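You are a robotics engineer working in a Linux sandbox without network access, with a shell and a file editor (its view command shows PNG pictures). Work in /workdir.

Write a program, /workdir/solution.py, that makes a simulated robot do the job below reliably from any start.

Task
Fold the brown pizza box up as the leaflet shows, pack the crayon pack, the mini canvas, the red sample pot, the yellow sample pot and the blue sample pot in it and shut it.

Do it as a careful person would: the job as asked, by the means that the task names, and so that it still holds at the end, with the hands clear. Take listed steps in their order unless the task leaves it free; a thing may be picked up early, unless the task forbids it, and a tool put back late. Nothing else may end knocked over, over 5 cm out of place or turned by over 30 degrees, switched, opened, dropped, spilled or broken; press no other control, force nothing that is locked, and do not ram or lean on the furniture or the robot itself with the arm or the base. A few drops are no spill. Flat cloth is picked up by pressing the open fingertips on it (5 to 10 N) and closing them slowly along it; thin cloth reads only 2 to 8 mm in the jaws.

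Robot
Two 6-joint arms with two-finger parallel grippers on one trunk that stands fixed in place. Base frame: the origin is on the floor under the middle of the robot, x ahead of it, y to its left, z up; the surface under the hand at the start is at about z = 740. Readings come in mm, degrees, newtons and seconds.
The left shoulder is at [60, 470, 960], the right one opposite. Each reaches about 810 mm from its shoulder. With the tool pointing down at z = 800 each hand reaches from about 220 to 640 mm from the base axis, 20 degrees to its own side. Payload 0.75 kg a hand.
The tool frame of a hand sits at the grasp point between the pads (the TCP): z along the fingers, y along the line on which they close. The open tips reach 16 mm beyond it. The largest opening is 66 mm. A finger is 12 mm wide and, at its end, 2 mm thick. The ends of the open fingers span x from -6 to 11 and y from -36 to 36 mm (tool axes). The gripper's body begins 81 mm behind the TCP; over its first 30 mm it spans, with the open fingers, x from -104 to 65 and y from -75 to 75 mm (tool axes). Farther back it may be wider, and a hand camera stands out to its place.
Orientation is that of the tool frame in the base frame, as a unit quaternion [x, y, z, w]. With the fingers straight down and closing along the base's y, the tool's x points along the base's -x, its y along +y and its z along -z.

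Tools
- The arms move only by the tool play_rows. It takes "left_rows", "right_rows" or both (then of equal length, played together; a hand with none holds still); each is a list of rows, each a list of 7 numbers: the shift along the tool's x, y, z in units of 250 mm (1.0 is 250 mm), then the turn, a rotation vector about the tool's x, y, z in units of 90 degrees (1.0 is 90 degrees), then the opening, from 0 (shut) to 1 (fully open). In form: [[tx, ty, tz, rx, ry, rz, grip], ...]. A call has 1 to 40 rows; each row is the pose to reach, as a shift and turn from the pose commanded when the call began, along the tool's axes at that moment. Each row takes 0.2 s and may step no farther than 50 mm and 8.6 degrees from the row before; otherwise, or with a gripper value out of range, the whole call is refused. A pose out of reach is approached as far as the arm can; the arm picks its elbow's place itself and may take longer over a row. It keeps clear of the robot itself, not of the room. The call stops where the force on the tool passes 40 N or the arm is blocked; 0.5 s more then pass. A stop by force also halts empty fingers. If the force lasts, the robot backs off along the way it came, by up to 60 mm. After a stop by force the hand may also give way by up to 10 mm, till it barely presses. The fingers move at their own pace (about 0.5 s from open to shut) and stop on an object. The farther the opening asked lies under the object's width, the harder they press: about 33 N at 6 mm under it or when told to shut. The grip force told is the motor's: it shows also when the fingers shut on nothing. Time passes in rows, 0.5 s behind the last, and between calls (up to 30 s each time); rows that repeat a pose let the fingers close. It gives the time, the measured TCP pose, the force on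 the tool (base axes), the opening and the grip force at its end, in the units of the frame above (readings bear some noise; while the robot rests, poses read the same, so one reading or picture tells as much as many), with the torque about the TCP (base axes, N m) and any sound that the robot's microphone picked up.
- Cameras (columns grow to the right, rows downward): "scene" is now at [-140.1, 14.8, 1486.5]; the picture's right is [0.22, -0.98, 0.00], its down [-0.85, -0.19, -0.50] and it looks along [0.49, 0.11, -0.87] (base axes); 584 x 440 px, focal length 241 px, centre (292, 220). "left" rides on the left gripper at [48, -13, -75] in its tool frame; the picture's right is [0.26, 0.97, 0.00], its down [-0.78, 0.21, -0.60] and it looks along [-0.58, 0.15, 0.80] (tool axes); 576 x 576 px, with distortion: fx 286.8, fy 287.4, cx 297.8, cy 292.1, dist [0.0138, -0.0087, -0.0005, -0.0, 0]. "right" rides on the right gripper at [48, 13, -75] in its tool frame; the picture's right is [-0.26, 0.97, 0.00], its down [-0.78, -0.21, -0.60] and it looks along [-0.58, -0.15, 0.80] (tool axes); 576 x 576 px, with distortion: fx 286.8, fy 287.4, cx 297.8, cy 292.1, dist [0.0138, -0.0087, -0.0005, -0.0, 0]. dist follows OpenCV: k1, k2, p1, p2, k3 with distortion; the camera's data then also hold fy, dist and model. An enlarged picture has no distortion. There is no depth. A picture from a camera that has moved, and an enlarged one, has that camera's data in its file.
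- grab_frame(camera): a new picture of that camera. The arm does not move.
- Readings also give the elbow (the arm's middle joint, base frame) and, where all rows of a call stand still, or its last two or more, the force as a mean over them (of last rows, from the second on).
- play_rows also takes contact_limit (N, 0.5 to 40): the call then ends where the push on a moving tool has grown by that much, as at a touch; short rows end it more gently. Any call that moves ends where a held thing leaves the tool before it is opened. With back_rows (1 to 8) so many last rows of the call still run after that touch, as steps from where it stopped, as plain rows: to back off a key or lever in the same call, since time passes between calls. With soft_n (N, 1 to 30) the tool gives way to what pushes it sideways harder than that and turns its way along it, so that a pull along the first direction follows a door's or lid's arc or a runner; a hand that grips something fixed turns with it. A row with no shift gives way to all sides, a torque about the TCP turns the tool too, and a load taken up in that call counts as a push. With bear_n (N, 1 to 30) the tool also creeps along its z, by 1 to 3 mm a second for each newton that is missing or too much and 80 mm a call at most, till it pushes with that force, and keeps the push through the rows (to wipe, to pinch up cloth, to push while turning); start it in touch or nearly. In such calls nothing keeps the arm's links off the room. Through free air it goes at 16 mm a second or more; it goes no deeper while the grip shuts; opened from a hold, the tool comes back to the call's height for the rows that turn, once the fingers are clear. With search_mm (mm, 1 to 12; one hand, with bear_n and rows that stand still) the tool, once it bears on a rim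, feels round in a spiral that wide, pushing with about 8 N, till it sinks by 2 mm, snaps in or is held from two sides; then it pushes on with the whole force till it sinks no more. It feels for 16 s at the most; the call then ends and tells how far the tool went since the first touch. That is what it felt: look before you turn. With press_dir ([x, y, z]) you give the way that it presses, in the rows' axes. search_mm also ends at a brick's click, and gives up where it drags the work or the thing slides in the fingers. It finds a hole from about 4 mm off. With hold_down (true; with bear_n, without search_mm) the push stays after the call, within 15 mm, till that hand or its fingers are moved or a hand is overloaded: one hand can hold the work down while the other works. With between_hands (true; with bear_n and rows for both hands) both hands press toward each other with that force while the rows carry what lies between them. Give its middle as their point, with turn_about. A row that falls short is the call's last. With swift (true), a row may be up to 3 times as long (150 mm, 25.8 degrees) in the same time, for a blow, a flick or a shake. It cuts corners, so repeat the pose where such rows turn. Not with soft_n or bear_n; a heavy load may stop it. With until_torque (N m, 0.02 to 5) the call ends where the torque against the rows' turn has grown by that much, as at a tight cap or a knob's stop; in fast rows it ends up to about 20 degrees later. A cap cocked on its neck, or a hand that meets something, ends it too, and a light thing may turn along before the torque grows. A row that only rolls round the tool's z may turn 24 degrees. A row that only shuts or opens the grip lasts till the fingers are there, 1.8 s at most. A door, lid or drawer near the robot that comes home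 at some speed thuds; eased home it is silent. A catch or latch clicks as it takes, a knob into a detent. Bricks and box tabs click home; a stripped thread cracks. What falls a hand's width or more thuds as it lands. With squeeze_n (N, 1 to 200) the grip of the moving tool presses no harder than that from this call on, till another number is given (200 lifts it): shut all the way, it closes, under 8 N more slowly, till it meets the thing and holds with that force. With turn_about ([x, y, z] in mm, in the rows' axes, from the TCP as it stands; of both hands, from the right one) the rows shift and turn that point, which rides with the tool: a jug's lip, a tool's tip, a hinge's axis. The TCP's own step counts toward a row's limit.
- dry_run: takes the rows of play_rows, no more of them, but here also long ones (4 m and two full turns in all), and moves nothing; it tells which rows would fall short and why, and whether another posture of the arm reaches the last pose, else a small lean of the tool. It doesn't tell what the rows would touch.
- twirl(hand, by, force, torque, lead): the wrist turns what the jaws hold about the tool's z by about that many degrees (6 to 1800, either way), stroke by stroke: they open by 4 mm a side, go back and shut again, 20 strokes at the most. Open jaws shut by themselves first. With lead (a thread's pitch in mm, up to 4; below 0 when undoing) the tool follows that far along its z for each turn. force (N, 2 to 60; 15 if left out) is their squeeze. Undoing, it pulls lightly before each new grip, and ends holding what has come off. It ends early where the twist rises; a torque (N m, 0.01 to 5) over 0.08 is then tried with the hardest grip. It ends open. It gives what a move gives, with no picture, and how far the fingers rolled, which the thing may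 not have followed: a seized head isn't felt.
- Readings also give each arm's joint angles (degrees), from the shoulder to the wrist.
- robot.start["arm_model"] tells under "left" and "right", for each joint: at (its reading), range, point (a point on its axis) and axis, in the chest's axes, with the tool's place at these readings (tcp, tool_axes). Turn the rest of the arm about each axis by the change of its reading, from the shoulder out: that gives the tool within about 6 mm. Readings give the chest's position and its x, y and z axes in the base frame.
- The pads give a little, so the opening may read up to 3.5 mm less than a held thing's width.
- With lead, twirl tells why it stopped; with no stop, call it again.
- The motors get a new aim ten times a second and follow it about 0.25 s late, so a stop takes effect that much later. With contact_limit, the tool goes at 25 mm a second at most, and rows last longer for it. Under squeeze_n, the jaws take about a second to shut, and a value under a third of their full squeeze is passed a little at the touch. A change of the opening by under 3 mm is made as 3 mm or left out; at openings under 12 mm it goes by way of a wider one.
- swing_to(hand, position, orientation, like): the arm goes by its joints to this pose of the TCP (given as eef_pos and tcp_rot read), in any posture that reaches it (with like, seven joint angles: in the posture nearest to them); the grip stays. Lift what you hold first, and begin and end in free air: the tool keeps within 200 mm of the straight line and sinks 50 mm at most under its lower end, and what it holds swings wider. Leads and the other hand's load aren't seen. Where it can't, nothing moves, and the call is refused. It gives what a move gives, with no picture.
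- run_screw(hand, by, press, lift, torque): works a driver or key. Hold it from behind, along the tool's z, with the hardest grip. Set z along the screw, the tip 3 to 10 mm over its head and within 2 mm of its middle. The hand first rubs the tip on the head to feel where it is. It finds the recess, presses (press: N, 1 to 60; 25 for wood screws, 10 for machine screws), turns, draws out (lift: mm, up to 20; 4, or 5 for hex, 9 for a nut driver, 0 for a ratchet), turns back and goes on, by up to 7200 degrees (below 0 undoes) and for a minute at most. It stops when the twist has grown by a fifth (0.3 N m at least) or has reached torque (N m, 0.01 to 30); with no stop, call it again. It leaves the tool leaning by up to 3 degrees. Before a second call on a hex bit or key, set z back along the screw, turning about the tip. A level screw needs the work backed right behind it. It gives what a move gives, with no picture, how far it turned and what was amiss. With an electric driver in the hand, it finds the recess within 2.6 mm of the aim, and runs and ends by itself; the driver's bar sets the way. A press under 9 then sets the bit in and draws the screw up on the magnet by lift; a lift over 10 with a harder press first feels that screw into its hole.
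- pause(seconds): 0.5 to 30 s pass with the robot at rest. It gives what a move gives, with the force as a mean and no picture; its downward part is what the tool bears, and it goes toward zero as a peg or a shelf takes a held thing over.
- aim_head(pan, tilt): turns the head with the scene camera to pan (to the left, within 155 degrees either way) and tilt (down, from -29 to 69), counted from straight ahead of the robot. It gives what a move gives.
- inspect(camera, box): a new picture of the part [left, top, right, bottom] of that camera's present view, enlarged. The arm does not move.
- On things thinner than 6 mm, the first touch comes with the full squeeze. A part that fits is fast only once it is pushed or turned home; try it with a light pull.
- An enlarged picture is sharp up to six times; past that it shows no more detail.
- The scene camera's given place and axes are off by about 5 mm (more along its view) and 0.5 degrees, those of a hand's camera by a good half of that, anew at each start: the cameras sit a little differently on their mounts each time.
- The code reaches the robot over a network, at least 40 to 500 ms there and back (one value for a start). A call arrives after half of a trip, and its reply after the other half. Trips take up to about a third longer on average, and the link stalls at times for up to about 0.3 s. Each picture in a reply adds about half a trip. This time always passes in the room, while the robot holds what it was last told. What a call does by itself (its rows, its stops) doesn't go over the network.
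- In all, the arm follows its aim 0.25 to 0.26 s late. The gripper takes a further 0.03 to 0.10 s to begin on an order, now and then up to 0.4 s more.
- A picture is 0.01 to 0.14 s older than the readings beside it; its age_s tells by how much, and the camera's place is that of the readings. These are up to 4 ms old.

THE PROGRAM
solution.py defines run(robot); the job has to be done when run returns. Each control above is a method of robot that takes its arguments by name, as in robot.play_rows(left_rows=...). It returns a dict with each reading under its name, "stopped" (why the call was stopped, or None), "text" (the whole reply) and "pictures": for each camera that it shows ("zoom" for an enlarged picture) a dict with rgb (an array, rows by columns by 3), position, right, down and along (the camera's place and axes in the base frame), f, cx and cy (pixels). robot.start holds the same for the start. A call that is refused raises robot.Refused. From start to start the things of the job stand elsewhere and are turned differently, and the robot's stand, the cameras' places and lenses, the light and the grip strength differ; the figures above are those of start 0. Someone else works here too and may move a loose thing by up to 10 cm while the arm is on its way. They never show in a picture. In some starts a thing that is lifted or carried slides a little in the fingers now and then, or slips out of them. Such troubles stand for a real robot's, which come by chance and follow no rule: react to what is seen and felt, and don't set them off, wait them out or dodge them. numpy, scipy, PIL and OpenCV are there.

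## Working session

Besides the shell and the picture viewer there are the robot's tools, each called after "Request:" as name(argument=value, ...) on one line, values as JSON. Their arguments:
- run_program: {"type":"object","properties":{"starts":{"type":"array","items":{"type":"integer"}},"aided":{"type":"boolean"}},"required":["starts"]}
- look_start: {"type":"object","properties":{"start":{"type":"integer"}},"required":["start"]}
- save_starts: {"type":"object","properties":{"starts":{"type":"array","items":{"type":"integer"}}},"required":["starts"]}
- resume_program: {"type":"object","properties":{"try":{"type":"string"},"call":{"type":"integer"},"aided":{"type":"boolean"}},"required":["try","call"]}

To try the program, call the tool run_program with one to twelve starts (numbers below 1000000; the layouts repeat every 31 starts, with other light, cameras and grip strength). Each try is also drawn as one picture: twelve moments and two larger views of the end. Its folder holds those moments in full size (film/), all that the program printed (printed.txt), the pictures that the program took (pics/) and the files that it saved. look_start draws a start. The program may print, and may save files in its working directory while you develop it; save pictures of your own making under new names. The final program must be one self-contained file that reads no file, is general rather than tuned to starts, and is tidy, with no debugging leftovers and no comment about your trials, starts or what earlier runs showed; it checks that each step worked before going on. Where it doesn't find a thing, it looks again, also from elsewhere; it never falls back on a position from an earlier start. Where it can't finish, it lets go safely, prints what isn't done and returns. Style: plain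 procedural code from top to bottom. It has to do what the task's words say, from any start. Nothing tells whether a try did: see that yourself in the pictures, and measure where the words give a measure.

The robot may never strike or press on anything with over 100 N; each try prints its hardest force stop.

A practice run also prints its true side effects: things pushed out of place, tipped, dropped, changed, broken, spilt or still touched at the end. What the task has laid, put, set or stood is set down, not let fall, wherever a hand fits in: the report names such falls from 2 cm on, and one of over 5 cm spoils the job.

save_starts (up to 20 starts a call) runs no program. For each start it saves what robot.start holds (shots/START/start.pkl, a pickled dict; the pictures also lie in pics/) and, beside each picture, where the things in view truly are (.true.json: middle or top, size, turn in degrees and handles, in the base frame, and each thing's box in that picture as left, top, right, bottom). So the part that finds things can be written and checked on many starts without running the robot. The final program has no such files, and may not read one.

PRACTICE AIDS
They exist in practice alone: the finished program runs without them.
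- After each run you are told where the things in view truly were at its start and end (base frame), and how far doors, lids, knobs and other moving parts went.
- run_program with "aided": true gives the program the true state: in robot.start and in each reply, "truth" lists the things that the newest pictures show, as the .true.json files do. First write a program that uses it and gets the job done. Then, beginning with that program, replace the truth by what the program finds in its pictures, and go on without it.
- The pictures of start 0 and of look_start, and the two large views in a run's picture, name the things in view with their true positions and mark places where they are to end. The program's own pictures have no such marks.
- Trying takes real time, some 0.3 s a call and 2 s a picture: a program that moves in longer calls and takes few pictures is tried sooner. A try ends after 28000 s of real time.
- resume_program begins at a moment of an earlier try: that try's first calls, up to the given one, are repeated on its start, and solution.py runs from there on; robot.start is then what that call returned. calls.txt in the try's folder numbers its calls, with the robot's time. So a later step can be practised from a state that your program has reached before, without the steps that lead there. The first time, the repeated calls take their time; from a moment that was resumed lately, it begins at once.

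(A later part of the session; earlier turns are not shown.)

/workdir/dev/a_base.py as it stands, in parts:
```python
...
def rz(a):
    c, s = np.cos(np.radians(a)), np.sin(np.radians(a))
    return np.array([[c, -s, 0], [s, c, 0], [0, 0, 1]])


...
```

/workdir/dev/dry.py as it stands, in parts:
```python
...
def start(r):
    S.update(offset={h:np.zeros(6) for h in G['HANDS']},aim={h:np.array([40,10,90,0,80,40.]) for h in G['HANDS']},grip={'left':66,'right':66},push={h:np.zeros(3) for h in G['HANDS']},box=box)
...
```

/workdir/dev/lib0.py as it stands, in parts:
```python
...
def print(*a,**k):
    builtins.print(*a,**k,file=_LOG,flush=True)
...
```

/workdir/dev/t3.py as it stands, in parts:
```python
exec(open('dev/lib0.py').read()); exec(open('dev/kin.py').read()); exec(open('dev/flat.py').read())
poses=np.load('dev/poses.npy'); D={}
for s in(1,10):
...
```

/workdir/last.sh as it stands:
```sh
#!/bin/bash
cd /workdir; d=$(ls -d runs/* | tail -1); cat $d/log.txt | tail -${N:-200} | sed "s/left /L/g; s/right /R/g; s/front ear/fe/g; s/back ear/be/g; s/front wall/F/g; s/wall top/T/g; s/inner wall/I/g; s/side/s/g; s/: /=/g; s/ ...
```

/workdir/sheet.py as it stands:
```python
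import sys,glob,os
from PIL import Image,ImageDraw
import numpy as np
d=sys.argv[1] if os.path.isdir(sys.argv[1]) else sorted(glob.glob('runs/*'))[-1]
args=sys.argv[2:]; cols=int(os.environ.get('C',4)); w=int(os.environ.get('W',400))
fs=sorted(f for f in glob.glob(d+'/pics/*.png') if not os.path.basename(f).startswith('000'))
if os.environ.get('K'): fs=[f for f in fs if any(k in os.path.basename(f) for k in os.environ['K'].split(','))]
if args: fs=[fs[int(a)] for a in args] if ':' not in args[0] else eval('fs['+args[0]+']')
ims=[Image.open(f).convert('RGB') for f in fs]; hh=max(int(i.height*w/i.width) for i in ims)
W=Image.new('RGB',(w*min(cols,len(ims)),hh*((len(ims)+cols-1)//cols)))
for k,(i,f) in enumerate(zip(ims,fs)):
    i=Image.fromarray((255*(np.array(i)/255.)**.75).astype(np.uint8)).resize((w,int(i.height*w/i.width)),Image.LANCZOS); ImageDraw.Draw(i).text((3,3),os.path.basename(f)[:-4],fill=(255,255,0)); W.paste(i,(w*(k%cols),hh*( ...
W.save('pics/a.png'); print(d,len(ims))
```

```bash
cd /workdir; ./last.sh
```

```text
#5 LOOK ([361, -25.0], -12, 0) [363, -15, 828.0] {back wall=90.4, lid flap=82.3, lid=67.2, Rlid wing=92.1}
#6 (22, 192) ([360, -25.0], -12, 0) [362, -15, 827.0] {back wall=90.3, lid flap=71.2, lid=68, Rlid wing=92.1}
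#6 r p [347.2 -95.3 859.4] err [-1.3 0.9 -0.8] dR [0.1 0.1 0.2] F [ 2.8 3.3 -0.5] g 53.3 0.3
#7 (21, 177) ([360, -25.0], -12, 0) [362, -15, 826.0] {back wall=89.8, lid flap=105.7, lid=68.8, Rlid wing=92.1}
#7 r p [349.7 -91.8 854.8] err [0.7 2. 1.6] dR [ 0.4 -0.1 -0.1] F [ 0. -0.4 0. ] g 40.6 0.7
#8 (16, 177) ([360, -25.0], -12, 0) [362, -17, 819.0] {back wall=89.7, lid flap=105.3, lid=73.8, Rlid wing=92.1}
#8 r p [349.1 -97.1 841.4] err [1.1 1.3 2.6] dR [ 0.4 -0.3 0.1] F [2.2 0.5 0.6] g 40.6 0.7
#9 (12, 178) ([360, -25.0], -12, 0) [361, -19, 812.0] {back wall=89.6, lid flap=103.8, lid=78.2, Rlid wing=92.1}
#9 r p [347.6 -99.8 828.1] err [0.1 1.2 0.2] dR [ 0.3 -0.2 0. ] F [1.9 0. 0.4] g 40.6 0.8
#11 (8, 179) ([360, -25.0], -12, 0) [361, -20, 804.0] {back wall=89.8, lid flap=98.2, lid=83.4, Rlid wing=92.1}
#11 r p [ 346.3 -101.4 818.4] err [-1.2 -0.6 -2.3] dR [-0.3 0.1 0.1] F [-0.7 -2.4 -0.4] g 37.2 1.6
#12 (7, 200) ([360, -25.0], -12, 0) [361, -20, 804.0] {back wall=89.7, lid flap=94, lid=83.4, Rlid wing=92.1}
#12 r p [ 345.1 -108.1 821.6] err [-1.1 -1.1 -1.4] dR [-0.1 0.2 0. ] F [0.8 1.3 0.9] g 56.4 0.1
#14 (3, 208) ([360, -25.0], -12, 0) [361, -20, 804.0] {back wall=89.7, lid flap=91.7, lid=83.4, Rlid wing=92.1}
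#14 r p [ 344.4 -109.6 816.9] err [-1.5 -1.3 -0.9] dR [-0.3 0.2 -0. ] F [-0.2 0. -0.7] g 59.5 0.0
#15 (-1.5, 210) ([360, -25.0], -12, 0) [361, -20, 804.0] {back wall=89.7, lid flap=88, lid=83.4, Rlid wing=92.1}
#15 r p [ 344.9 -110.2 807. ] err [-0.9 -1.3 -0.8] dR [-0.3 0.4 0.1] F [-2.8 -3.4 2.2] g 62.3 0.0
#16 up ([360, -25.0], -12, 0) [361, -20, 804.0] {back wall=89.7, lid flap=88, lid=83.4, Rlid wing=92.1}
#17 clear ([360, -25.0], -12, 0) [360, -21, 790.0] {back wall=89.7, lid flap=88, lid=92.2, Rlid wing=92.1}
#18 touch ([357, -37.0], -12, 0) [358, -33, 790.0] {back wall=89.7, lid flap=88, lid=92.2, Rlid wing=92.1}
#19 ([357, -37.0], -12, 0) [358, -33, 790.0] {back wall=89.7, lid flap=88, lid=92.2, Rlid wing=92.1}
#20 ([357, -37.0], -12, 0) [358, -33, 790.0] {back wall=89.7, lid flap=88, lid=92.2, Rlid wing=92.1}
#22 LOOK ([357, -37.0], -12, 0) [358, -33, 790.0] {back wall=89.7, lid flap=88, lid=92.2, Rlid wing=92.1}
runs/069_start1 6
569 1097.9 s inspect
```

```bash
cd /workdir; cat dev/flat.py dev/rect.py; cat stats.py sheet.py; ls shots/0 shots/0/pics; cat shots/0/pics/*scene.true.json | cut -c1-2500
```

```text
HALF=[(0,-201),(32.5,-201),(34.5,-203),(65.5,-203),(67.5,-201),(85,-201),(88,-151.5),None,(92.5,-150.5),(131,-150.5),(141,-131),(141,-92.2),None,(142.3,-92.2),(142.3,92.2),None,(141,92.2),(141,128.5),(131,148),(92.5,148),None,
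      (96,152),(105,159),(114,170),(123,184),(131.5,201),(131.5,306.5),(87.5,323.5),None,(82.5,329),(71.5,373),(0,373)]
def flat_edges(step=4):
    P=[];N=[]
    for s in(1,-1):
        for a,b in zip(HALF[:-1],HALF[1:]):
            if a is None or b is None: continue
            a=np.array(a,float);b=np.array(b,float);L=np.linalg.norm(b-a)
            if L<6: continue
            d=(b-a)/L
            for t in np.linspace(2,L-2,max(1,int(L/step))):
                p=a+d*t; P.append((s*p[0],p[1],0)); N.append((s*d[1],-d[0],0))
    return np.array(P),np.array(N)
def brown(rgb):
    a=cv2.GaussianBlur(rgb.astype(np.float32),(0,0),0.8)
    return (a[...,0]-a[...,2])/(a.sum(2)+30),a.mean(2)
def proj(pic,R,t,P):
    d=(P-t)@R; x=d[:,0]/d[:,2]; y=d[:,1]/d[:,2]
    if 'dist' in pic:
        k=pic['dist']; r2=np.minimum(x*x+y*y,4); g=1+k[0]*r2+k[1]*r2*r2
        x,y=x*g+2*k[2]*x*y+k[3]*(r2+2*x*x),y*g+k[2]*(r2+2*y*y)+2*k[3]*x*y
    return np.c_[pic['cx']+pic['f']*x,pic['cy']+pic.get('fy',pic['f'])*y],d[:,2]
def camRt(pic): 
    R=np.c_[pic['right'],pic['down'],pic['along']]; U,_,V=np.linalg.svd(R); return U@V,np.array(pic['position'],float)
def samp(im,q): return cv2.remap(im,q[...,0].astype(np.float32),q[...,1].astype(np.float32),cv2.INTER_LINEAR,borderMode=cv2.BORDER_REPLICATE)
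def fit_cam(pic,box,draw=None,mask=None):
    from scipy.optimize import least_squares
    P,N=flat_edges(); Rb=rot([0,0,1],box[2]); P=P@Rb.T+[box[0],box[1],741.2]; N=N@Rb.T
    B,L=brown(pic['rgb']); R0,t0=camRt(pic); H,W=B.shape
    x=np.zeros(6)
    pose=lambda x:(Rot.from_rotvec(np.radians(x[:3])).as_matrix()@R0,t0+x[3:])
    for rng in(40,30,20,12,8,5,3,3):
        R,t=pose(x); q,z=proj(pic,R,t,P); T=np.cross(N,[0,0,1]); d=proj(pic,R,t,P+T*.5)[0]-q; n=np.c_[d[:,1],-d[:,0]]; n/=np.linalg.norm(n,axis=1)[:,None]
        n*=np.sign(((proj(pic,R,t,P+N*.5)[0]-q)*n).sum(1))[:,None]
        ok=(z>30)&(q[:,0]>3)&(q[:,0]<W-4)&(q[:,1]>3)&(q[:,1]<H-4)
        s=np.arange(-rng-2,rng+2.1,.5); Q=q[ok,None]+n[ok,None]*s[None,:,None]
        b=samp(B,Q); l=samp(L,Q); g=(b[:,:-6]-b[:,6:]); lo=np.minimum(l[:,:-6],l[:,6:])
        if mask is not None: m=samp(mask,Q); g=g*(np.maximum(m[:,:-6],m[:,6:])<.01)
        g=g*(l[:,6:]>0.6*l[:,:-6])
        j=g.argmax(1); good=g.max(1)>.05
        w=np.clip(g-0.6*g.max(1)[:,None],0,None)*(abs(np.arange(g.shape[1])[None]-j[:,None])<5); off=(w*s[3:-3]).sum(1)/(w.sum(1)+1e-9)
        tg=(q[ok]+n[ok]*off[:,None])[good]; nn=n[ok][good]; PP=P[ok][good]
        f=lambda x:np.r_[((proj(pic,*pose(x),PP)[0]-tg)*nn).sum(1),x[:3]/4,x[3:]/8]
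        sol=least_squares(f,x,loss='cauchy',f_scale=max(.5,rng/6)); x=sol.x
    res=f(x)[:-6]
    if draw:
        im=pic['rgb'].copy(); 
        for a in proj(pic,R0,t0,P)[0][ok]: cv2.circle(im,(int(a[0]),int(a[1])),1,(255,0,0),-1)
        for a in proj(pic,*pose(x),P)[0][ok]: cv2.circle(im,(int(round(a[0])),int(round(a[1]))),1,(0,255,0),-1)
        draw.append(im)
    return pose(x),len(res),np.median(abs(res)),sol
def true_tool(pic,box,p,R,draw=None):
    (Rc,tc),n,e,sol=fit_cam(pic,box,draw); R0,t0=camRt(pic); D=Rc@R0.T
    return tc+D@(p-t0),D@R,n,e
import sys; sys.path.insert(0,'dev')
from lib0 import *
def rect(pic,c,yaw,k=2.5,z=742,U=(-170,170),V=(-230,400)):
    u=np.arange(U[0],U[1],1/k); v=np.arange(V[0],V[1],1/k)
    UU,VV=np.meshgrid(u,v,indexing='ij'); R=rot([0,0,1],yaw)
    P=np.c_[UU.ravel(),VV.ravel(),UU.ravel()*0]@R.T+[c[0],c[1],z]
    q=project(pic,P).reshape(*UU.shape,2).astype(np.float32)
    im=cv2.remap(pic['rgb'],q[...,0],q[...,1],cv2.INTER_CUBIC)
    m=(q[...,0]>2)&(q[...,0]<pic['rgb'].shape[1]-3)&(q[...,1]>2)&(q[...,1]<pic['rgb'].shape[0]-3)
    return im,m
if __name__=='__main__':
    out=None
    for i in range(9):
        p=pickle.load(open(f'runs/005_start0/z{i}.pkl','rb'))['pic']
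        im,m=rect(p,(403,205),-4)
        if out is None: out=im
        out[m]=im[m]
    out=np.clip(out*1.5,0,255).astype(np.uint8)
    Image.fromarray(out[::-1,::-1]).save('pics/rect.png')
    ims=[pickle.load(open(f'runs/005_start0/{n}.pkl','rb'))['pic']['rgb'] for n in ['h1','h2','h3','h4','h6','h8']]
    Image.fromarray(np.vstack([np.hstack(ims[:3]),np.hstack(ims[3:])])).save('pics/a.png')
    ims=[pickle.load(open(f'runs/005_start0/{n}.pkl','rb'))['pic']['rgb'] for n in ['g3','g8']]
    Image.fromarray(np.hstack(ims)).save('pics/b.png')
import json,glob,pickle,numpy as np
from PIL import Image
ims=[]
for s in range(31):
    T={}
    for c in ['scene','left','right']:
        try:
            for t in json.load(open(f'shots/{s}/pics/000_{c}.true.json'))['things']: T[t['name']]=t
        except Exception as e: print(e)
    d=pickle.load(open(f'shots/{s}/start.pkl','rb'))
    b=T.get('brown pizza box')
    print(s,b and (b['centre'],b['size'],b['yaw']),[(n.split()[0],T[n]['centre'][:2],T[n]['yaw'],T[n]['size']) if n.split()[0] in('crayon','mini') else (n.split()[0],T[n]['centre'][:2]) for n in T if 'pizza' not in n],d['head pan, tilt'],d['pictures']['scene']['position'],d['pictures']['scene']['f'])
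    ims.append(d['pictures']['scene']['rgb'])
for k in range(0,31,12):
    sub=ims[k:k+12]
    while len(sub)<12: sub.append(sub[0]*0)
    Image.fromarray(np.vstack([np.hstack(sub[i*3:i*3+3]) for i in range(4)])).save(f'pics/m{k}.png')
import sys,glob,os
from PIL import Image,ImageDraw
import numpy as np
d=sys.argv[1] if os.path.isdir(sys.argv[1]) else sorted(glob.glob('runs/*'))[-1]
args=sys.argv[2:]; cols=int(os.environ.get('C',4)); w=int(os.environ.get('W',400))
fs=sorted(f for f in glob.glob(d+'/pics/*.png') if not os.path.basename(f).startswith('000'))
if os.environ.get('K'): fs=[f for f in fs if any(k in os.path.basename(f) for k in os.environ['K'].split(','))]
if args: fs=[fs[int(a)] for a in args] if ':' not in args[0] else eval('fs['+args[0]+']')
ims=[Image.open(f).convert('RGB') for f in fs]; hh=max(int(i.height*w/i.width) for i in ims)
W=Image.new('RGB',(w*min(cols,len(ims)),hh*((len(ims)+cols-1)//cols)))
for k,(i,f) in enumerate(zip(ims,fs)):
    i=Image.fromarray((255*(np.array(i)/255.)**.75).astype(np.uint8)).resize((w,int(i.height*w/i.width)),Image.LANCZOS); ImageDraw.Draw(i).text((3,3),os.path.basename(f)[:-4],fill=(255,255,0)); W.paste(i,(w*(k%cols),hh*(k//cols)))
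W.save('pics/a.png'); print(d,len(ims))
shots/0:
pics
start.pkl

shots/0/pics:
000_left.json
000_left.png
000_left.true.json
000_right.json
000_right.png
000_right.true.json
000_scene.json
000_scene.png
000_scene.true.json
{"time_s": 0.0, "things": [{"name": "brown pizza box", "centre": [403.0, 205.0, 741.0], "size": [182.0, 189.0, 2.0], "yaw": -4.0, "tilt": 0, "foot_top_z": [740.0, 742.0], "box": [244, 168, 305, 215]}, {"name": "crayon pack", "centre": [420.0, -183.0, 748.0], "size": [50.0, 92.0, 17.0], "yaw": -54.0, "tilt": 0, "foot_top_z": [740.0, 757.0], "box": [366, 191, 392, 216]}, {"name": "brown pizza box inside", "top": [403.0, 206.0, 742.0], "size": [156.0, 156.0], "yaw": -4.0}, {"name": "mini canvas", "centre": [263.0, -33.0, 748.0], "size": [51.0, 76.0, 16.0], "yaw": -91.0, "tilt": 0, "foot_top_z": [740.0, 756.0], "box": [323, 221, 341, 245]}, {"name": "red sample pot", "centre": [569.0, -54.0, 749.0], "size": [34.0, 34.0, 19.0], "yaw": 1.0, "tilt": 0, "foot_top_z": [740.0, 759.0], "box": [343, 163, 352, 172]}, {"name": "yellow sample pot", "centre": [350.0, -59.0, 749.0], "size": [34.0, 34.0, 19.0], "yaw": -64.0, "tilt": 0, "foot_top_z": [740.0, 759.0], "box": [338, 208, 348, 218]}, {"name": "blue sample pot", "centre": [321.0, -125.0, 749.0], "size": [34.0, 34.0, 19.0], "yaw": -11.0, "tilt": 0, "foot_top_z": [740.0, 759.0], "box": [356, 218, 366, 228]}, {"name": "brown pizza box left front ear", "centre": [278.0, 92.0, 741.0], "handles": [[287.0, 68.0, 741.0]], "moves": "turns", "axis": [-1.0, 0.07, 0.0], "pivot": [280.0, 121.0, 741.0], "now": -0.0, "shut_open": [90.0, 0.0], "box": [288, 216, 308, 230]}, {"name": "brown pizza box front wall", "centre": [395.0, 84.0, 741.0], "moves": "turns", "axis": [-1.0, 0.07, 0.0], "pivot": [397.0, 111.0, 741.0], "now":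 -0.0, "shut_open": [90.0, 0.0], "box": [293, 178, 318, 219]}, {"name": "brown pizza box wall top", "centre": [393.0, 56.0, 741.0], "moves": "turns", "axis": [-1.0, 0.07, 0.0], "pivot": [393.0, 59.0, 741.0], "now": -0.0, "shut_open": [90.0, 0.0], "box": [307, 181, 319, 219]}, {"name": "brown pizza box left side", "centre": [286.0, 213.0, 741.0], "moves": "turns", "axis": [0.07, 1.0, 0.0], "pivot": [312.0, 211.0, 741.0], "now": 0.0, "shut_open": [90.0, 0.0], "box": [239, 203, 292, 227]}, {"name": "brown pizza box inner wall", "centre": [391.0, 28.0, 741.0], "handles": [[390.0, 11.0, 741.0]], "moves": "turns", "axis": [-1.0, 0.07, 0.0], "pivot": [393.0, 54.0, 741.0], "now": -0.0, "shut_open": [90.0, 0.0], "box": [308, 181, 331, 221]}, {"name": "brown pizza box right front ear", "centre": [511.0, 76.0, 741.0], "handles": [[505.0, 53.0, 741.0]], "moves": "turns", "axis": [-1.0, 0.07, 0.0], "pivot": [514.0, 105.0, 
```

```bash
cd /workdir; wc -l dev/t*.py dev/kin.py dev/lib0.py; cat dev/t7.py dev/t8.py; cat dev/dry.py; ls runs/005_start0 runs/006_start1 runs/006_start10; ls pics
```

```text
    8 dev/t1.py
    4 dev/t2.py
   11 dev/t3.py
   23 dev/t4.py
   17 dev/t5.py
   18 dev/t6.py
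   18 dev/t7.py
   20 dev/t8.py
   23 dev/kin.py
   81 dev/lib0.py
  223 total
exec(open('dev/lib0.py').read().split('import builtins')[0])
ims=[]
for s in range(31):
    pic=pickle.load(open(f'shots/{s}/start.pkl','rb'))['pictures']['scene']
    k=.25; x=np.arange(900,50,-1/k); y=np.arange(850,-450,-1/k); X,Y=np.meshgrid(x,y,indexing='ij')
    q=project(pic,np.c_[X.ravel(),Y.ravel(),X.ravel()*0+740]).reshape(*X.shape,2).astype(np.float32)
    im=cv2.remap(pic['rgb'],q[...,0],q[...,1],cv2.INTER_CUBIC); im=(255*(im/255.)**.6).astype(np.uint8)
    for xx in range(200,900,200): im[int((900-xx)*k),::3]=(255,0,0)
    for yy in range(-400,850,200): im[::3,int((850-yy)*k)]=(255,0,0) if yy else (0,0,255)
    for sy in(470,-470):
        for r,c in((600,(0,255,0)),(700,(255,255,0))): cv2.circle(im,(int((850-sy)*k),int(840*k)),int(r*k),c,1)
    cv2.putText(im,str(s),(3,15),0,.5,(255,255,255),1); ims.append(im)
ims+= [ims[0]*0]*4
Image.fromarray(np.vstack([np.hstack(ims[i*5:i*5+5]) for i in range(7)])).save('pics/a.png')
pic=pickle.load(open(f'shots/0/start.pkl','rb'))['pictures']['scene']
for z in(833,820,850):
  for u,v in((390,257),(160,217),(583,291)):
    d=pic['along']+pic['right']*(u-292)/pic['f']+pic['down']*(v-220)/pic['f']; print(z,pic['position']+d*(z-pic['position'][2])/d[2])
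exec(open('dev/a_base.py').read())
import pickle,glob
np.set_printoptions(precision=2,suppress=True,linewidth=200)
for f in sorted(glob.glob('runs/016*/L.pkl')):
  L=pickle.load(open(f,'rb'))
  for h in HANDS:
    X=[];T=[];Q=[]
    for r in L:
        if r['h']!=h or 'M' not in r or r['qc'] is None: continue
        pts,ax,p,R=chain(h,r['q'])
        tau=(ax*(np.cross(p-pts,np.array(r['F']))/1000+np.array(r['M']))).sum(1)
        mid,half=friction_band(h,r['q'])
        X.append(r['qc']-r['q']-mid); T.append(tau)
    X=np.array(X);T=np.array(T)
    if not len(X): continue
    print(f,h,len(X))
    for j in range(6):
        ok=abs(X[:,j])<9
        a=np.polyfit(X[ok,j],T[ok,j],1); c=np.corrcoef(X[ok,j],T[ok,j])[0,1]
        print(j,'K Nm/deg',a.round(3),'Nm/rad',round(a[0]*57.3,1),'corr',round(c,2),'sd',X[ok,j].std().round(2),T[ok,j].std().round(3))
# kinematic dry run of solution.py: python3 dev/dry.py x y yaw
import sys,numpy as np
G={}; exec(open('solution.py').read(),G); S=G['S']
box=np.array([float(a) for a in sys.argv[1:4]])
def play(tracks,rest=True,**o):
    for h,t in tracks.items():
        S['aim'][h],S['grip'][h],S['push'][h]=t[-1]
        m=min(G['joint_room'](q) for q,*_ in t); w=min(abs(q[4]) for q,*_ in t)
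        if m<6 or w<12: print('tight',h,round(m,1),round(w,1),t[-1][0].round())
def jump(h,p,R,*_):
    q=G['inverse'](h,p,R); S['aim'][h]=q
    if G['joint_room'](q)<6: print('JUMP',h,p,q)
def start(r):
    S.update(offset={h:np.zeros(6) for h in G['HANDS']},aim={h:np.array([40,10,90,0,80,40.]) for h in G['HANDS']},grip={'left':66,'right':66},push={h:np.zeros(3) for h in G['HANDS']},box=box)
S["all"]={"box":{"centre":[0,0,0],"yaw":0}}
G["np"].set_printoptions(precision=1)
S["now"]={"left_ft_force":[0,0,0],"right_ft_force":[0,0,0],"left_grasp_force":0,"right_grasp_force":0}
nop=lambda *a,**k:None
G.update(fine=nop,resync=nop,play=play,jump=jump,start_motion=start,hook=nop,known=nop,look=nop,st=nop,ang=nop,zoom=nop,grab=nop,tbox=nop,log=nop,call=nop,pose=G['aim'],opening=lambda h:S['grip'][h],A=lambda n:88.)
class R: start=None
if len(sys.argv)>4: G["log"]=print
G['run'](R); print('dry ok')
runs/005_start0:
calls.txt
film
film.png
g3.pkl
g8.pkl
h0.pkl
h1.pkl
h2.pkl
h3.pkl
h4.pkl
h5.pkl
h6.pkl
h7.pkl
h8.pkl
h9.pkl
pics
printed.txt
solution.py
z0.pkl
z1.pkl
z2.pkl
z3.pkl
z4.pkl
z5.pkl
z6.pkl
z7.pkl
z8.pkl

runs/006_start1:
calls.txt
film
film.png
fleft0.pkl
fleft100.pkl
fleft33.pkl
fleft66.pkl
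fright0.pkl
fright100.pkl
fright33.pkl
fright66.pkl
h0.pkl
h1.pkl
h10.pkl
h11.pkl
h12.pkl
h13.pkl
h14.pkl
h15.pkl
h16.pkl
h17.pkl
h18.pkl
h19.pkl
h2.pkl
h20.pkl
h21.pkl
h22.pkl
h23.pkl
h24.pkl
h25.pkl
h26.pkl
h27.pkl
h28.pkl
h29.pkl
h3.pkl
h30.pkl
h31.pkl
h32.pkl
h33.pkl
h34.pkl
h35.pkl
h36.pkl
h37.pkl
h38.pkl
h39.pkl
h4.pkl
h40.pkl
h41.pkl
h42.pkl
h43.pkl
h44.pkl
h45.pkl
h46.pkl
h47.pkl
h5.pkl
h6.pkl
h7.pkl
h8.pkl
h9.pkl
pics
printed.txt
solution.py

runs/006_start10:
calls.txt
film
film.png
fleft0.pkl
fleft100.pkl
fleft33.pkl
fleft66.pkl
fright0.pkl
fright100.pkl
fright33.pkl
fright66.pkl
h0.pkl
h1.pkl
h10.pkl
h11.pkl
h12.pkl
h13.pkl
h14.pkl
h15.pkl
h16.pkl
h17.pkl
h18.pkl
h19.pkl
h2.pkl
h20.pkl
h21.pkl
h22.pkl
h23.pkl
h24.pkl
h25.pkl
h26.pkl
h27.pkl
h28.pkl
h29.pkl
h3.pkl
h30.pkl
h31.pkl
h32.pkl
h33.pkl
h34.pkl
h35.pkl
h36.pkl
h37.pkl
h38.pkl
h39.pkl
h4.pkl
h40.pkl
h41.pkl
h42.pkl
h43.pkl
h44.pkl
h45.pkl
h46.pkl
h47.pkl
h5.pkl
h6.pkl
h7.pkl
h8.pkl
h9.pkl
pics
printed.txt
solution.py
a.png
b.png
leaf.png
leaf2.png
m0.png
m12.png
m24.png
rect.png
```

```bash
cd /workdir; cat > dev/v1.py <<'E'
exec(open('dev/a_base.py').read())
import pickle,json
from PIL import Image
HALF=[(0,-201),(85,-201),(88,-151.5),(92.5,-150.5),(131,-150.5),(141,-131),(142.3,-92.2),(142.3,92.2),(141,128.5),(131,148),(92.5,148),(131.5,201),(131.5,306.5),(87.5,323.5),(71.5,373),(0,373)]
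poses=np.load('dev/poses.npy'); ims=[]
def project(pic,P):
    d=P-pic['position']; z=d@pic['along']; return np.c_[pic['cx']+pic['f']*(d@pic['right'])/z,pic['cy']+pic['f']*(d@pic['down'])/z]
for s in range(31):
    pic=pickle.load(open(f'shots/{s}/start.pkl','rb'))['pictures']['scene']
    T={}
    for c in ['scene','left','right']:
        for t in json.load(open(f'shots/{s}/pics/000_{c}.true.json'))['things']: T[t['name']]=t
    k=.33; x=np.arange(950,50,-1/k); y=np.arange(850,-450,-1/k); X,Y=np.meshgrid(x,y,indexing='ij')
    q=project(pic,np.c_[X.ravel(),Y.ravel(),X.ravel()*0+740]).reshape(*X.shape,2).astype(np.float32)
    im=cv2.remap(pic['rgb'],q[...,0],q[...,1],cv2.INTER_CUBIC); im=(255*(im/255.)**.6).astype(np.uint8)
    px=lambda p:(int((850-p[1])*k),int((950-p[0])*k))
    for xx in range(200,900,200): im[int((950-xx)*k),::4]=(255,0,0)
    for yy in range(-400,850,200): im[::4,int((850-yy)*k)]=(255,0,0) if yy else (0,0,255)
    b=poses[s]; O=np.array(HALF+[(-a,c) for a,c in HALF[::-1]])@rz(b[-1])[:2,:2].T+b[:2]
    cv2.polylines(im,[np.array([px(p) for p in O])],True,(0,255,0),1)
    L=T.get('box leaflet')
    if L:
        w,d=L['size'][:2]; O=np.array([[w,d],[w,-d],[-w,-d],[-w,d]])/2@rz(L['yaw'])[:2,:2].T+L['centre'][:2]
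        cv2.polylines(im,[np.array([px(p) for p in O])],True,(255,0,255),1)
    print(s,np.round(b,0),L and (L['centre'],L['yaw']),[n for n in T if 'pizza' not in n and not any(w in n for w in('crayon','canvas','pot','leaflet'))])
    cv2.putText(im,str(s),(3,15),0,.5,(255,255,255),1); ims.append(im)
ims+= [ims[0]*0]*4
Image.fromarray(np.vstack([np.hstack(ims[i*4:i*4+4]) for i in range(4)])).save('pics/a.png')
Image.fromarray(np.vstack([np.hstack(ims[i*4:i*4+4]) for i in range(4,8)])).save('pics/b.png')
E
python3 dev/v1.py
```

```text
0 [403. 205.  -4.] None []
1 [380.  59.  -8.] None []
2 [379.  78. -13.] None []
3 [381. 171.   9.] None []
4 [376. 114.  -9.] None []
5 [304.  65.   5.] ([620.0, 171.0, 873.0], -94.0) []
6 [326. 185.  16.] None []
7 [375. 156.  -6.] None []
8 [457.  23.   2.] None []
9 [481. 172.   4.] None []
10 [375.  28.  10.] None []
11 [300.   1. -10.] None []
12 [358. 145.  -6.] None []
13 [319. 113. -11.] None []
14 [400.  38.  28.] None []
15 [365. 156.  22.] None []
16 [284.  23.  -3.] None []
17 [401.  60.  17.] None []
18 [380. 133.  14.] None []
19 [321.  91. -13.] None []
20 [379.  99.   3.] None []
21 [326. 166.  11.] None []
22 [452. 217.   6.] None []
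23 [364. 104.  12.] None []
24 [284. 141.   2.] ([617.0, 172.0, 873.0], -93.0) []
25 [461. 178. -11.] None []
26 [348. 162.  38.] ([655.0, 147.0, 873.0], -91.0) []
27 [459.  16.  -6.] None []
28 [434. 345.  17.] None []
29 [360.  97.  10.] None []
30 [384. 145.  29.] None []
```

View /workdir/pics/a.png

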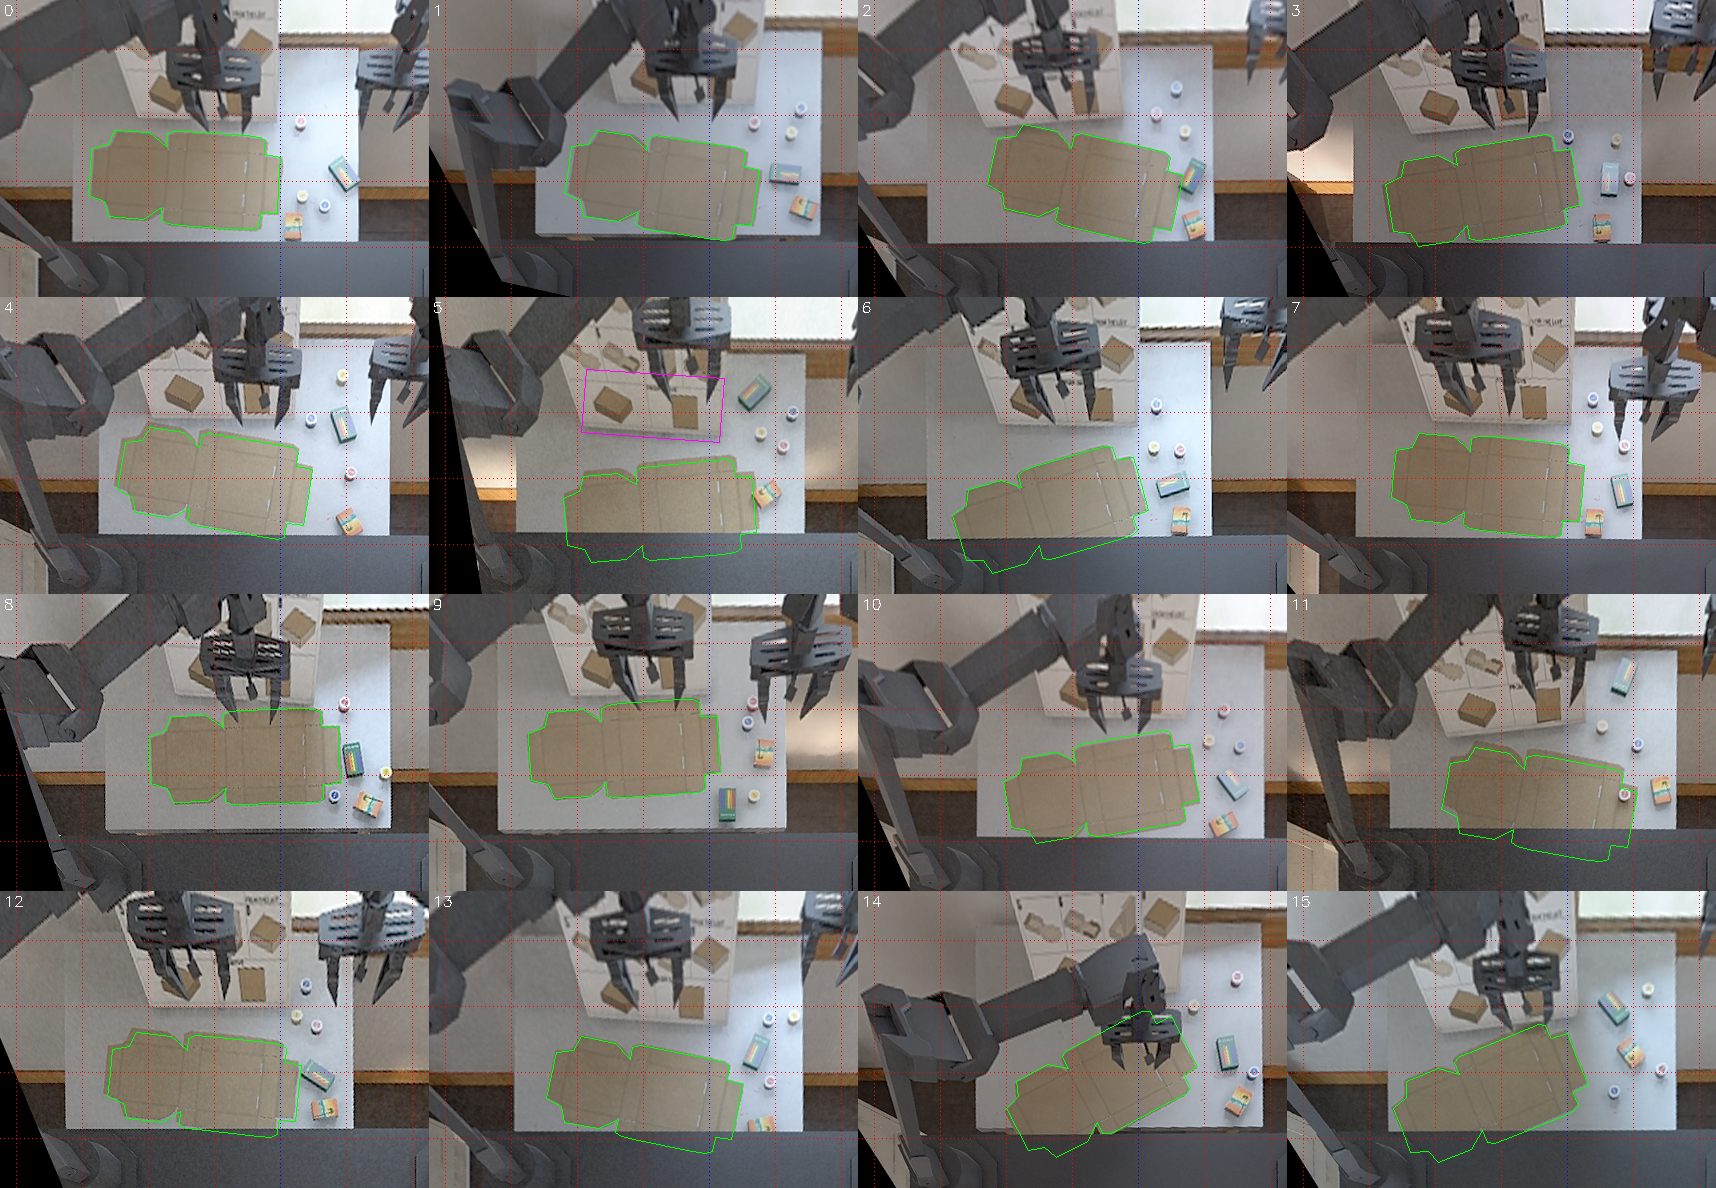

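View /workdir/pics/b.png

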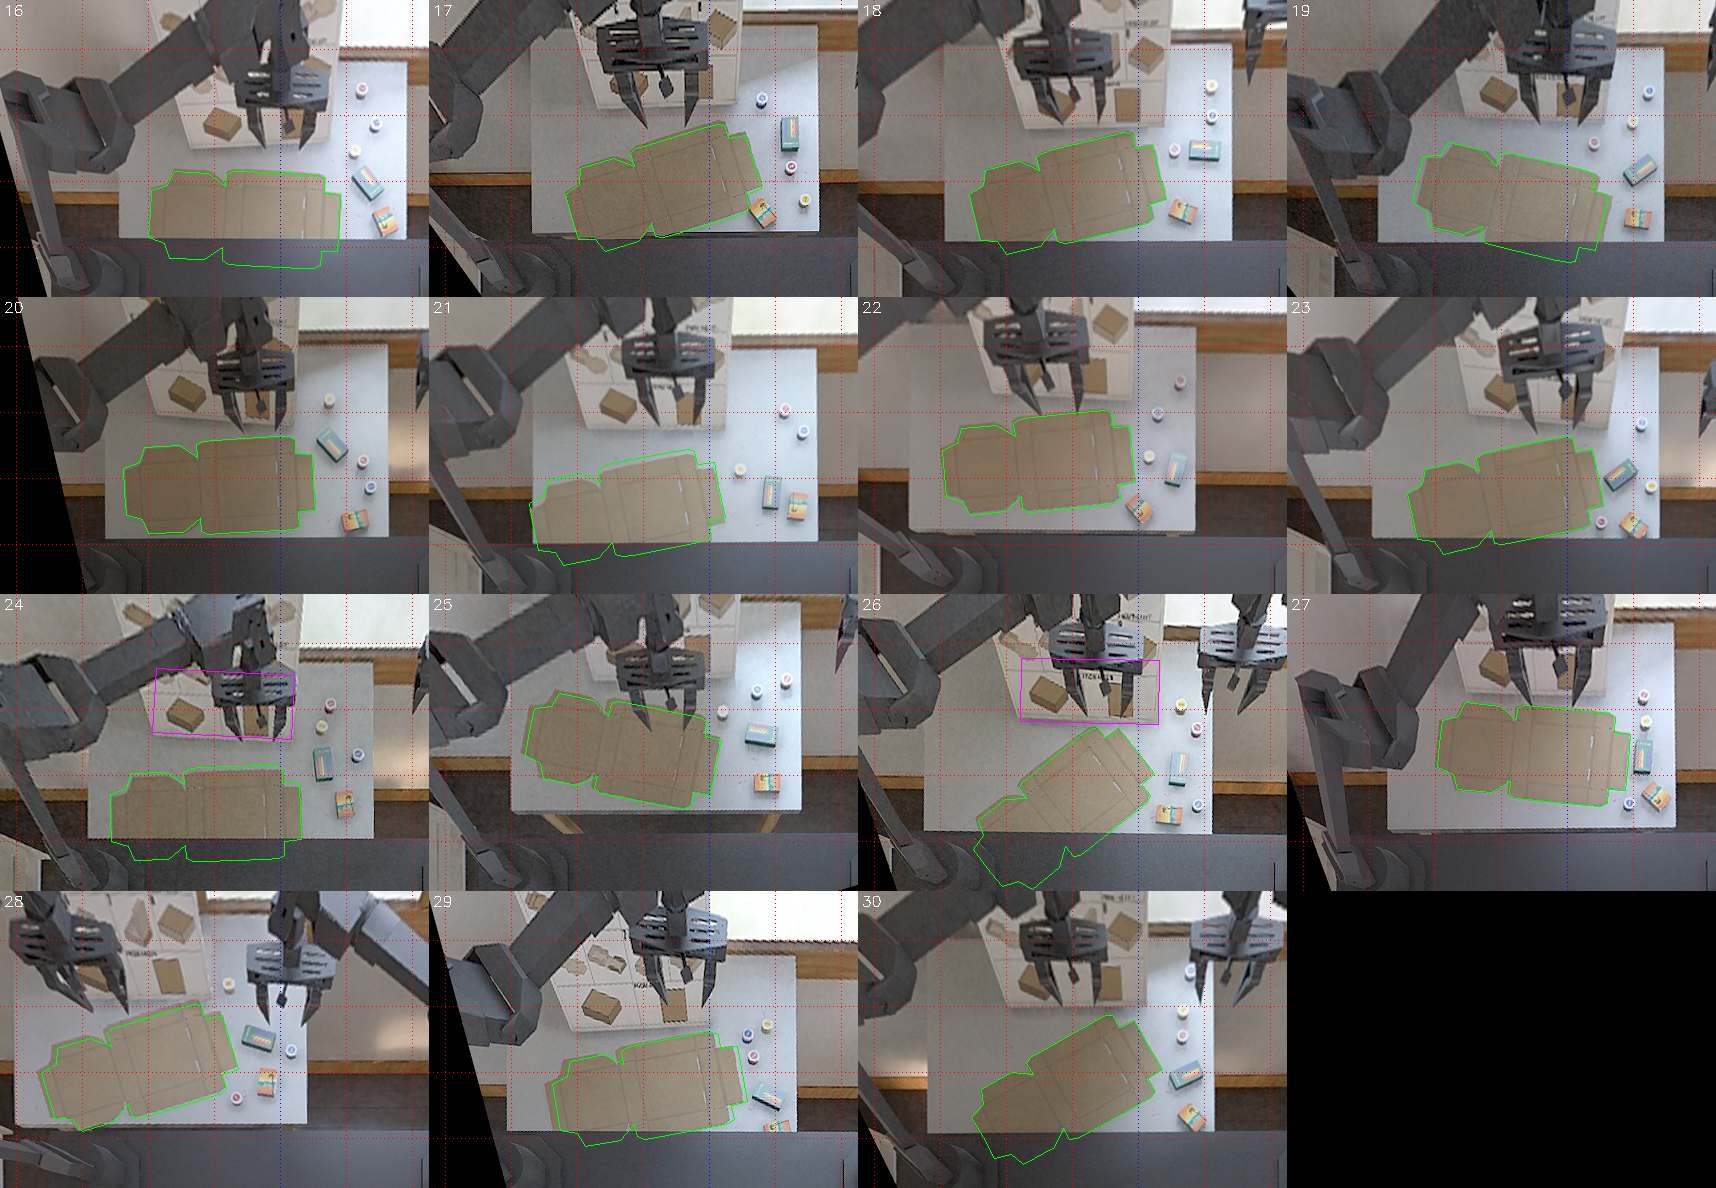

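```bash
cd /workdir; cat > dev/v2.py <<'E'
import pickle,numpy as np
d=pickle.load(open('runs/006_start1/h3.pkl','rb')); print(d.keys()); print({k:(v if k!='rgb' else v.shape) for k,v in d['pic'].items()}); print({k:v for k,v in d['r'].items() if k not in('text','truth')})
d=pickle.load(open('runs/005_start0/z0.pkl','rb'));print({k:(v if k!='rgb' else v.shape) for k,v in d['pic'].items()})
d=pickle.load(open('shots/3/start.pkl','rb')); print(d.keys()); print({k:(v if k!='rgb' else v.shape) for k,v in d['pictures']['scene'].items()})
from PIL import Image
ims=[pickle.load(open(f'runs/006_start1/{n}.pkl','rb'))['pic']['rgb'] for n in ['h0','h5','h11','h17','h26','h33','h40','fright33']]
Image.fromarray(np.vstack([np.hstack(ims[:4]),np.hstack(ims[4:])])).resize((1728,864)).save('pics/a.png')
E
python3 dev/v2.py; tail -30 runs/006_start1/solution.py; cat dev/t5.py dev/t6.py
```

```text
dict_keys(['pic', 'r', 'truth'])
{'position': array([328.1,  10.8, 939.2]), 'right': array([-0.3418,  0.8993, -0.2728]), 'down': array([0.6361, 0.435 , 0.6373]), 'along': array([ 0.6917,  0.0443, -0.7208]), 'f': 286.8, 'cx': 297.8, 'cy': 292.1, 'fy': 287.4, 'dist': array([ 0.0138, -0.0087, -0.0005, -0.    ,  0.    ]), 'model': 'radial', 'age_s': 0.086, 'rgb': (576, 576, 3)}
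{'stopped': None, 'time_s': 14.8, 'left_eef_pos': [386.7, 12.5, 871.4], 'left_tcp_rot': [-0.058, 0.988, -0.118, 0.082], 'left_ft_force': [4.0, -5.9, -0.5], 'left_moment': [0.11, 0.1, -0.01], 'left_grip_width': 66.0, 'left_grasp_force': 0.1, 'left_joint angles': [54.7, 35.9, 0.0, 74.6, -1.0, 53.0, 62.0], 'left_elbow': [188.9, 286.9, 1168.0], 'right_eef_pos': [298.9, -399.5, 1050.0], 'right_tcp_rot': [-0.002, 1.0, -0.001, -0.003], 'right_ft_force': [2.2, 0.1, 0.7], 'right_moment': [-0.03, 0.06, 0.0], 'right_grip_width': 66.0, 'right_grasp_force': 0.2, 'right_joint angles': [16.4, -20.4, 0.0, 112.7, 0.0, 88.2, 16.2], 'right_elbow': [13.0, -484.2, 1262.0], "left joints allow a turn about the tool's z of": [230.0, -110.0], 'chest position': [-0.0, 0.1, 959.9], 'chest axes': [[1.0, 0.0, 0.0], [0.0, 1.0, 0.0], [0.0, 0.0, 1.0]], 'head pan, tilt': [-12.6, 42.9]}
{'position': array([-140.1,   14.8, 1486.5]), 'right': array([ 0.2152, -0.9766,  0.    ]), 'down': array([-0.8453, -0.1863, -0.5007]), 'along': array([ 0.489 ,  0.1078, -0.8656]), 'f': 1796.9, 'cx': 195.1, 'cy': 410.2, 'age_s': 0.03, 'rgb': (440, 584, 3)}
dict_keys(['stopped', 'text', 'time_s', 'left_eef_pos', 'left_tcp_rot', 'left_ft_force', 'left_moment', 'left_grip_width', 'left_grasp_force', 'left_joint angles', 'left_elbow', 'right_eef_pos', 'right_tcp_rot', 'right_ft_force', 'right_moment', 'right_grip_width', 'right_grasp_force', 'right_joint angles', 'right_elbow', 'chest position', 'chest axes', 'head pan, tilt', 'pictures', 'arm_model'])
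{'position': array([-127. ,  -17.6, 1503.3]), 'right': array([-0.2157, -0.9765,  0.    ]), 'down': array([-0.7162,  0.1582, -0.6797]), 'along': array([ 0.6637, -0.1466, -0.7335]), 'f': 240.6, 'cx': 292.0, 'cy': 220.0, 'age_s': 0.021, 'rgb': (440, 584, 3)}
    M=(rz(s*q1)@ry(pitch)).T@R@FLANGE.T
    sg=-1 if flip else 1
    q5=sg*np.degrees(np.arccos(np.clip(M[0,0],-1,1))); q4=np.degrees(np.arctan2(sg*M[1,0],-sg*M[2,0])); q6=np.degrees(np.arctan2(sg*M[0,1],sg*M[0,2]))
    return np.array([q1,q2,pitch-q2+90,s*q4,q5,s*q6])
def margin(q): return -99 if q is None else min((q-LIM[:,0]).min(),(LIM[:,1]-q).min())
def joints(h): return np.delete(np.array(S['r'][h+'_joint angles']),2)
def run(robot):
    init(robot); rng=np.random.default_rng(1)
    b=np.array(S['truth']['box']['centre'])
    park={'left':([300,480,1050],down(0)),'right':([300,-400,1050],down(0))}
    play({h:path(h,[park[h]]) for h in HANDS})
    k=0
    for h in HANDS:
        n=0
        while n<24:
            sh=np.array([60,-470.*SIDE[h],0])
            p=b+[rng.uniform(-80,70),rng.uniform(-150,250),rng.uniform(50,160)]
            head=np.degrees(np.arctan2(*(p-sh)[1::-1]))
            R=rz(head)@ry(-rng.uniform(-15,50))@rx(rng.uniform(-25,25))@rz(rng.uniform(-120,120))@DOWN
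            q=ik(h,p,R)
            if margin(q)<5 or abs(q[3])>70 or abs(q[5])>130 or q[4]<15: continue
            c=p+R@[48,0,-75]; a=R@[-.4,0,.9]; hit=c+a*(741-c[2])/a[2]
            if a[2]>-.5 or np.linalg.norm((hit-b-[0,60,0])/[1,1.6,1])>150: continue
            pts=np.array([p+R@[x,y,z] for x in(-110,70) for y in(-80,80) for z in(-70,-150)])
            if pts[:,0].min()<215 or pts[:,0].max()>560 or pts[:,2].min()<790: continue
            go(h,(p,R),mm=45); grab(h,f'h{k}'); print(k,h,q,joints(h)); k+=1; n+=1
        go(h,([330,-150*SIDE[h]*2 if h=='left' else -150,800],down(0)))
        for g in(1,.66,.33,0):
            go(h,(None,None,g),(None,None,g),(None,None,g)); grab(h,f'f{h}{int(g*100)}')
        go(h,park[h]+(1,))
exec(open('dev/lib0.py').read())
d=pickle.load(open(f'runs/006_start1/fleft100.pkl','rb')); pic=d['pic']; S['r']=d['r']; p,R=meas('left')
c=R.T@(pic['position']-p); A=R.T@np.c_[pic['right'],pic['down'],pic['along']]; print(c,pic['f'],pic['cx'],pic['cy']); np.set_printoptions(precision=3); print(A); np.set_printoptions(precision=1)
ray=lambda u,v:A@[(u-pic['cx'])/pic['f'],(v-pic['cy'])/pic['fy'],1]
def tri(*obs):
    M=0;b=0
    for u,v,y in obs:
        r=unit(ray(u,v)); Q=np.eye(3)-np.outer(r,r); M=M+Q; b=b+Q@(c-[0,y,0])
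    return np.linalg.solve(M,b)
def pl(u,v,y): r=ray(u,v); return c+r*(y-c[1])/r[1]
print('A+',tri((398,260,33),(338,244,11),(305,236,0)),'A+-',tri((398,260,33),(199,209,-33),(338,244,11),(270,227,-11)))
print('B',tri((386,284,33),(328,268,11),(199,239,-33)))
print('apex',tri((412,310,33),(342,293,11),(309,285,0),(172,255,-33)))
print('low',tri((472,561,33),(371,555,11),(307,551,0),(16,527,-33)))
for n,u,v in[('edge x-',440,550),('edge x-',413,420),('hole x+ ',576,515),('edge x+',530,440),('edge x+',460,345)]: print(n,pl(u,v,33))
print('outer x+',tri((576,382,33),(1090-576,361,11)))
print('left outer', tri((665-576,275,-11),(1330-1152,293,0)))
exec(open('dev/lib0.py').read().split('import builtins')[0]); exec(open('dev/kin.py').read())
L=pickle.load(open('runs/008_start16/L.pkl','rb'))
np.set_printoptions(precision=2)
for h in HANDS:
  M=[l for l in L if l['h']==h]
  for i,l in enumerate(M):
    if l['tag'][0]=='c': print(h,l['tag'],'z',np.array([m['m'][0][2]-m['cmd'][0][2] for m in M[i:i+8]]).round(1),'e2',np.array([(m['qc']-m['q'])[1] for m in M[i:i+8]]).round(1),'e3',np.array([(m['qc']-m['q'])[2] for m in M[i:i+8]]).round(1))
  X=[(l['qc']-l['q'],np.sign(l['qc']-k['qc']),l['q'],l['tag']) for k,l in zip(M[:-1],M[1:]) if l['tag'][0]=='r']
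  for j in range(6):
    out=[]
    for sg in(1,-1):
      A=[];y=[]
      for e,s,q,t in X:
        if s[j]!=sg: continue
        o,a,p,R=chain(h,q); com=p-R[:,2]*120; arm=np.cross(com-o[j],[0,0,-1.])@a[j]/300
        A.append([1,arm,t=='r3']); y.append(e[j])
      A=np.array(A,float);y=np.array(y); x=np.linalg.lstsq(A,y,rcond=None)[0]; out.append(f'{sg:+d}: mean {y.mean():.2f} sd {y.std():.2f} fit {x} res {(A@x-y).std():.2f} arm {A[:,1].mean():.2f}')
    print(j,*out)
```

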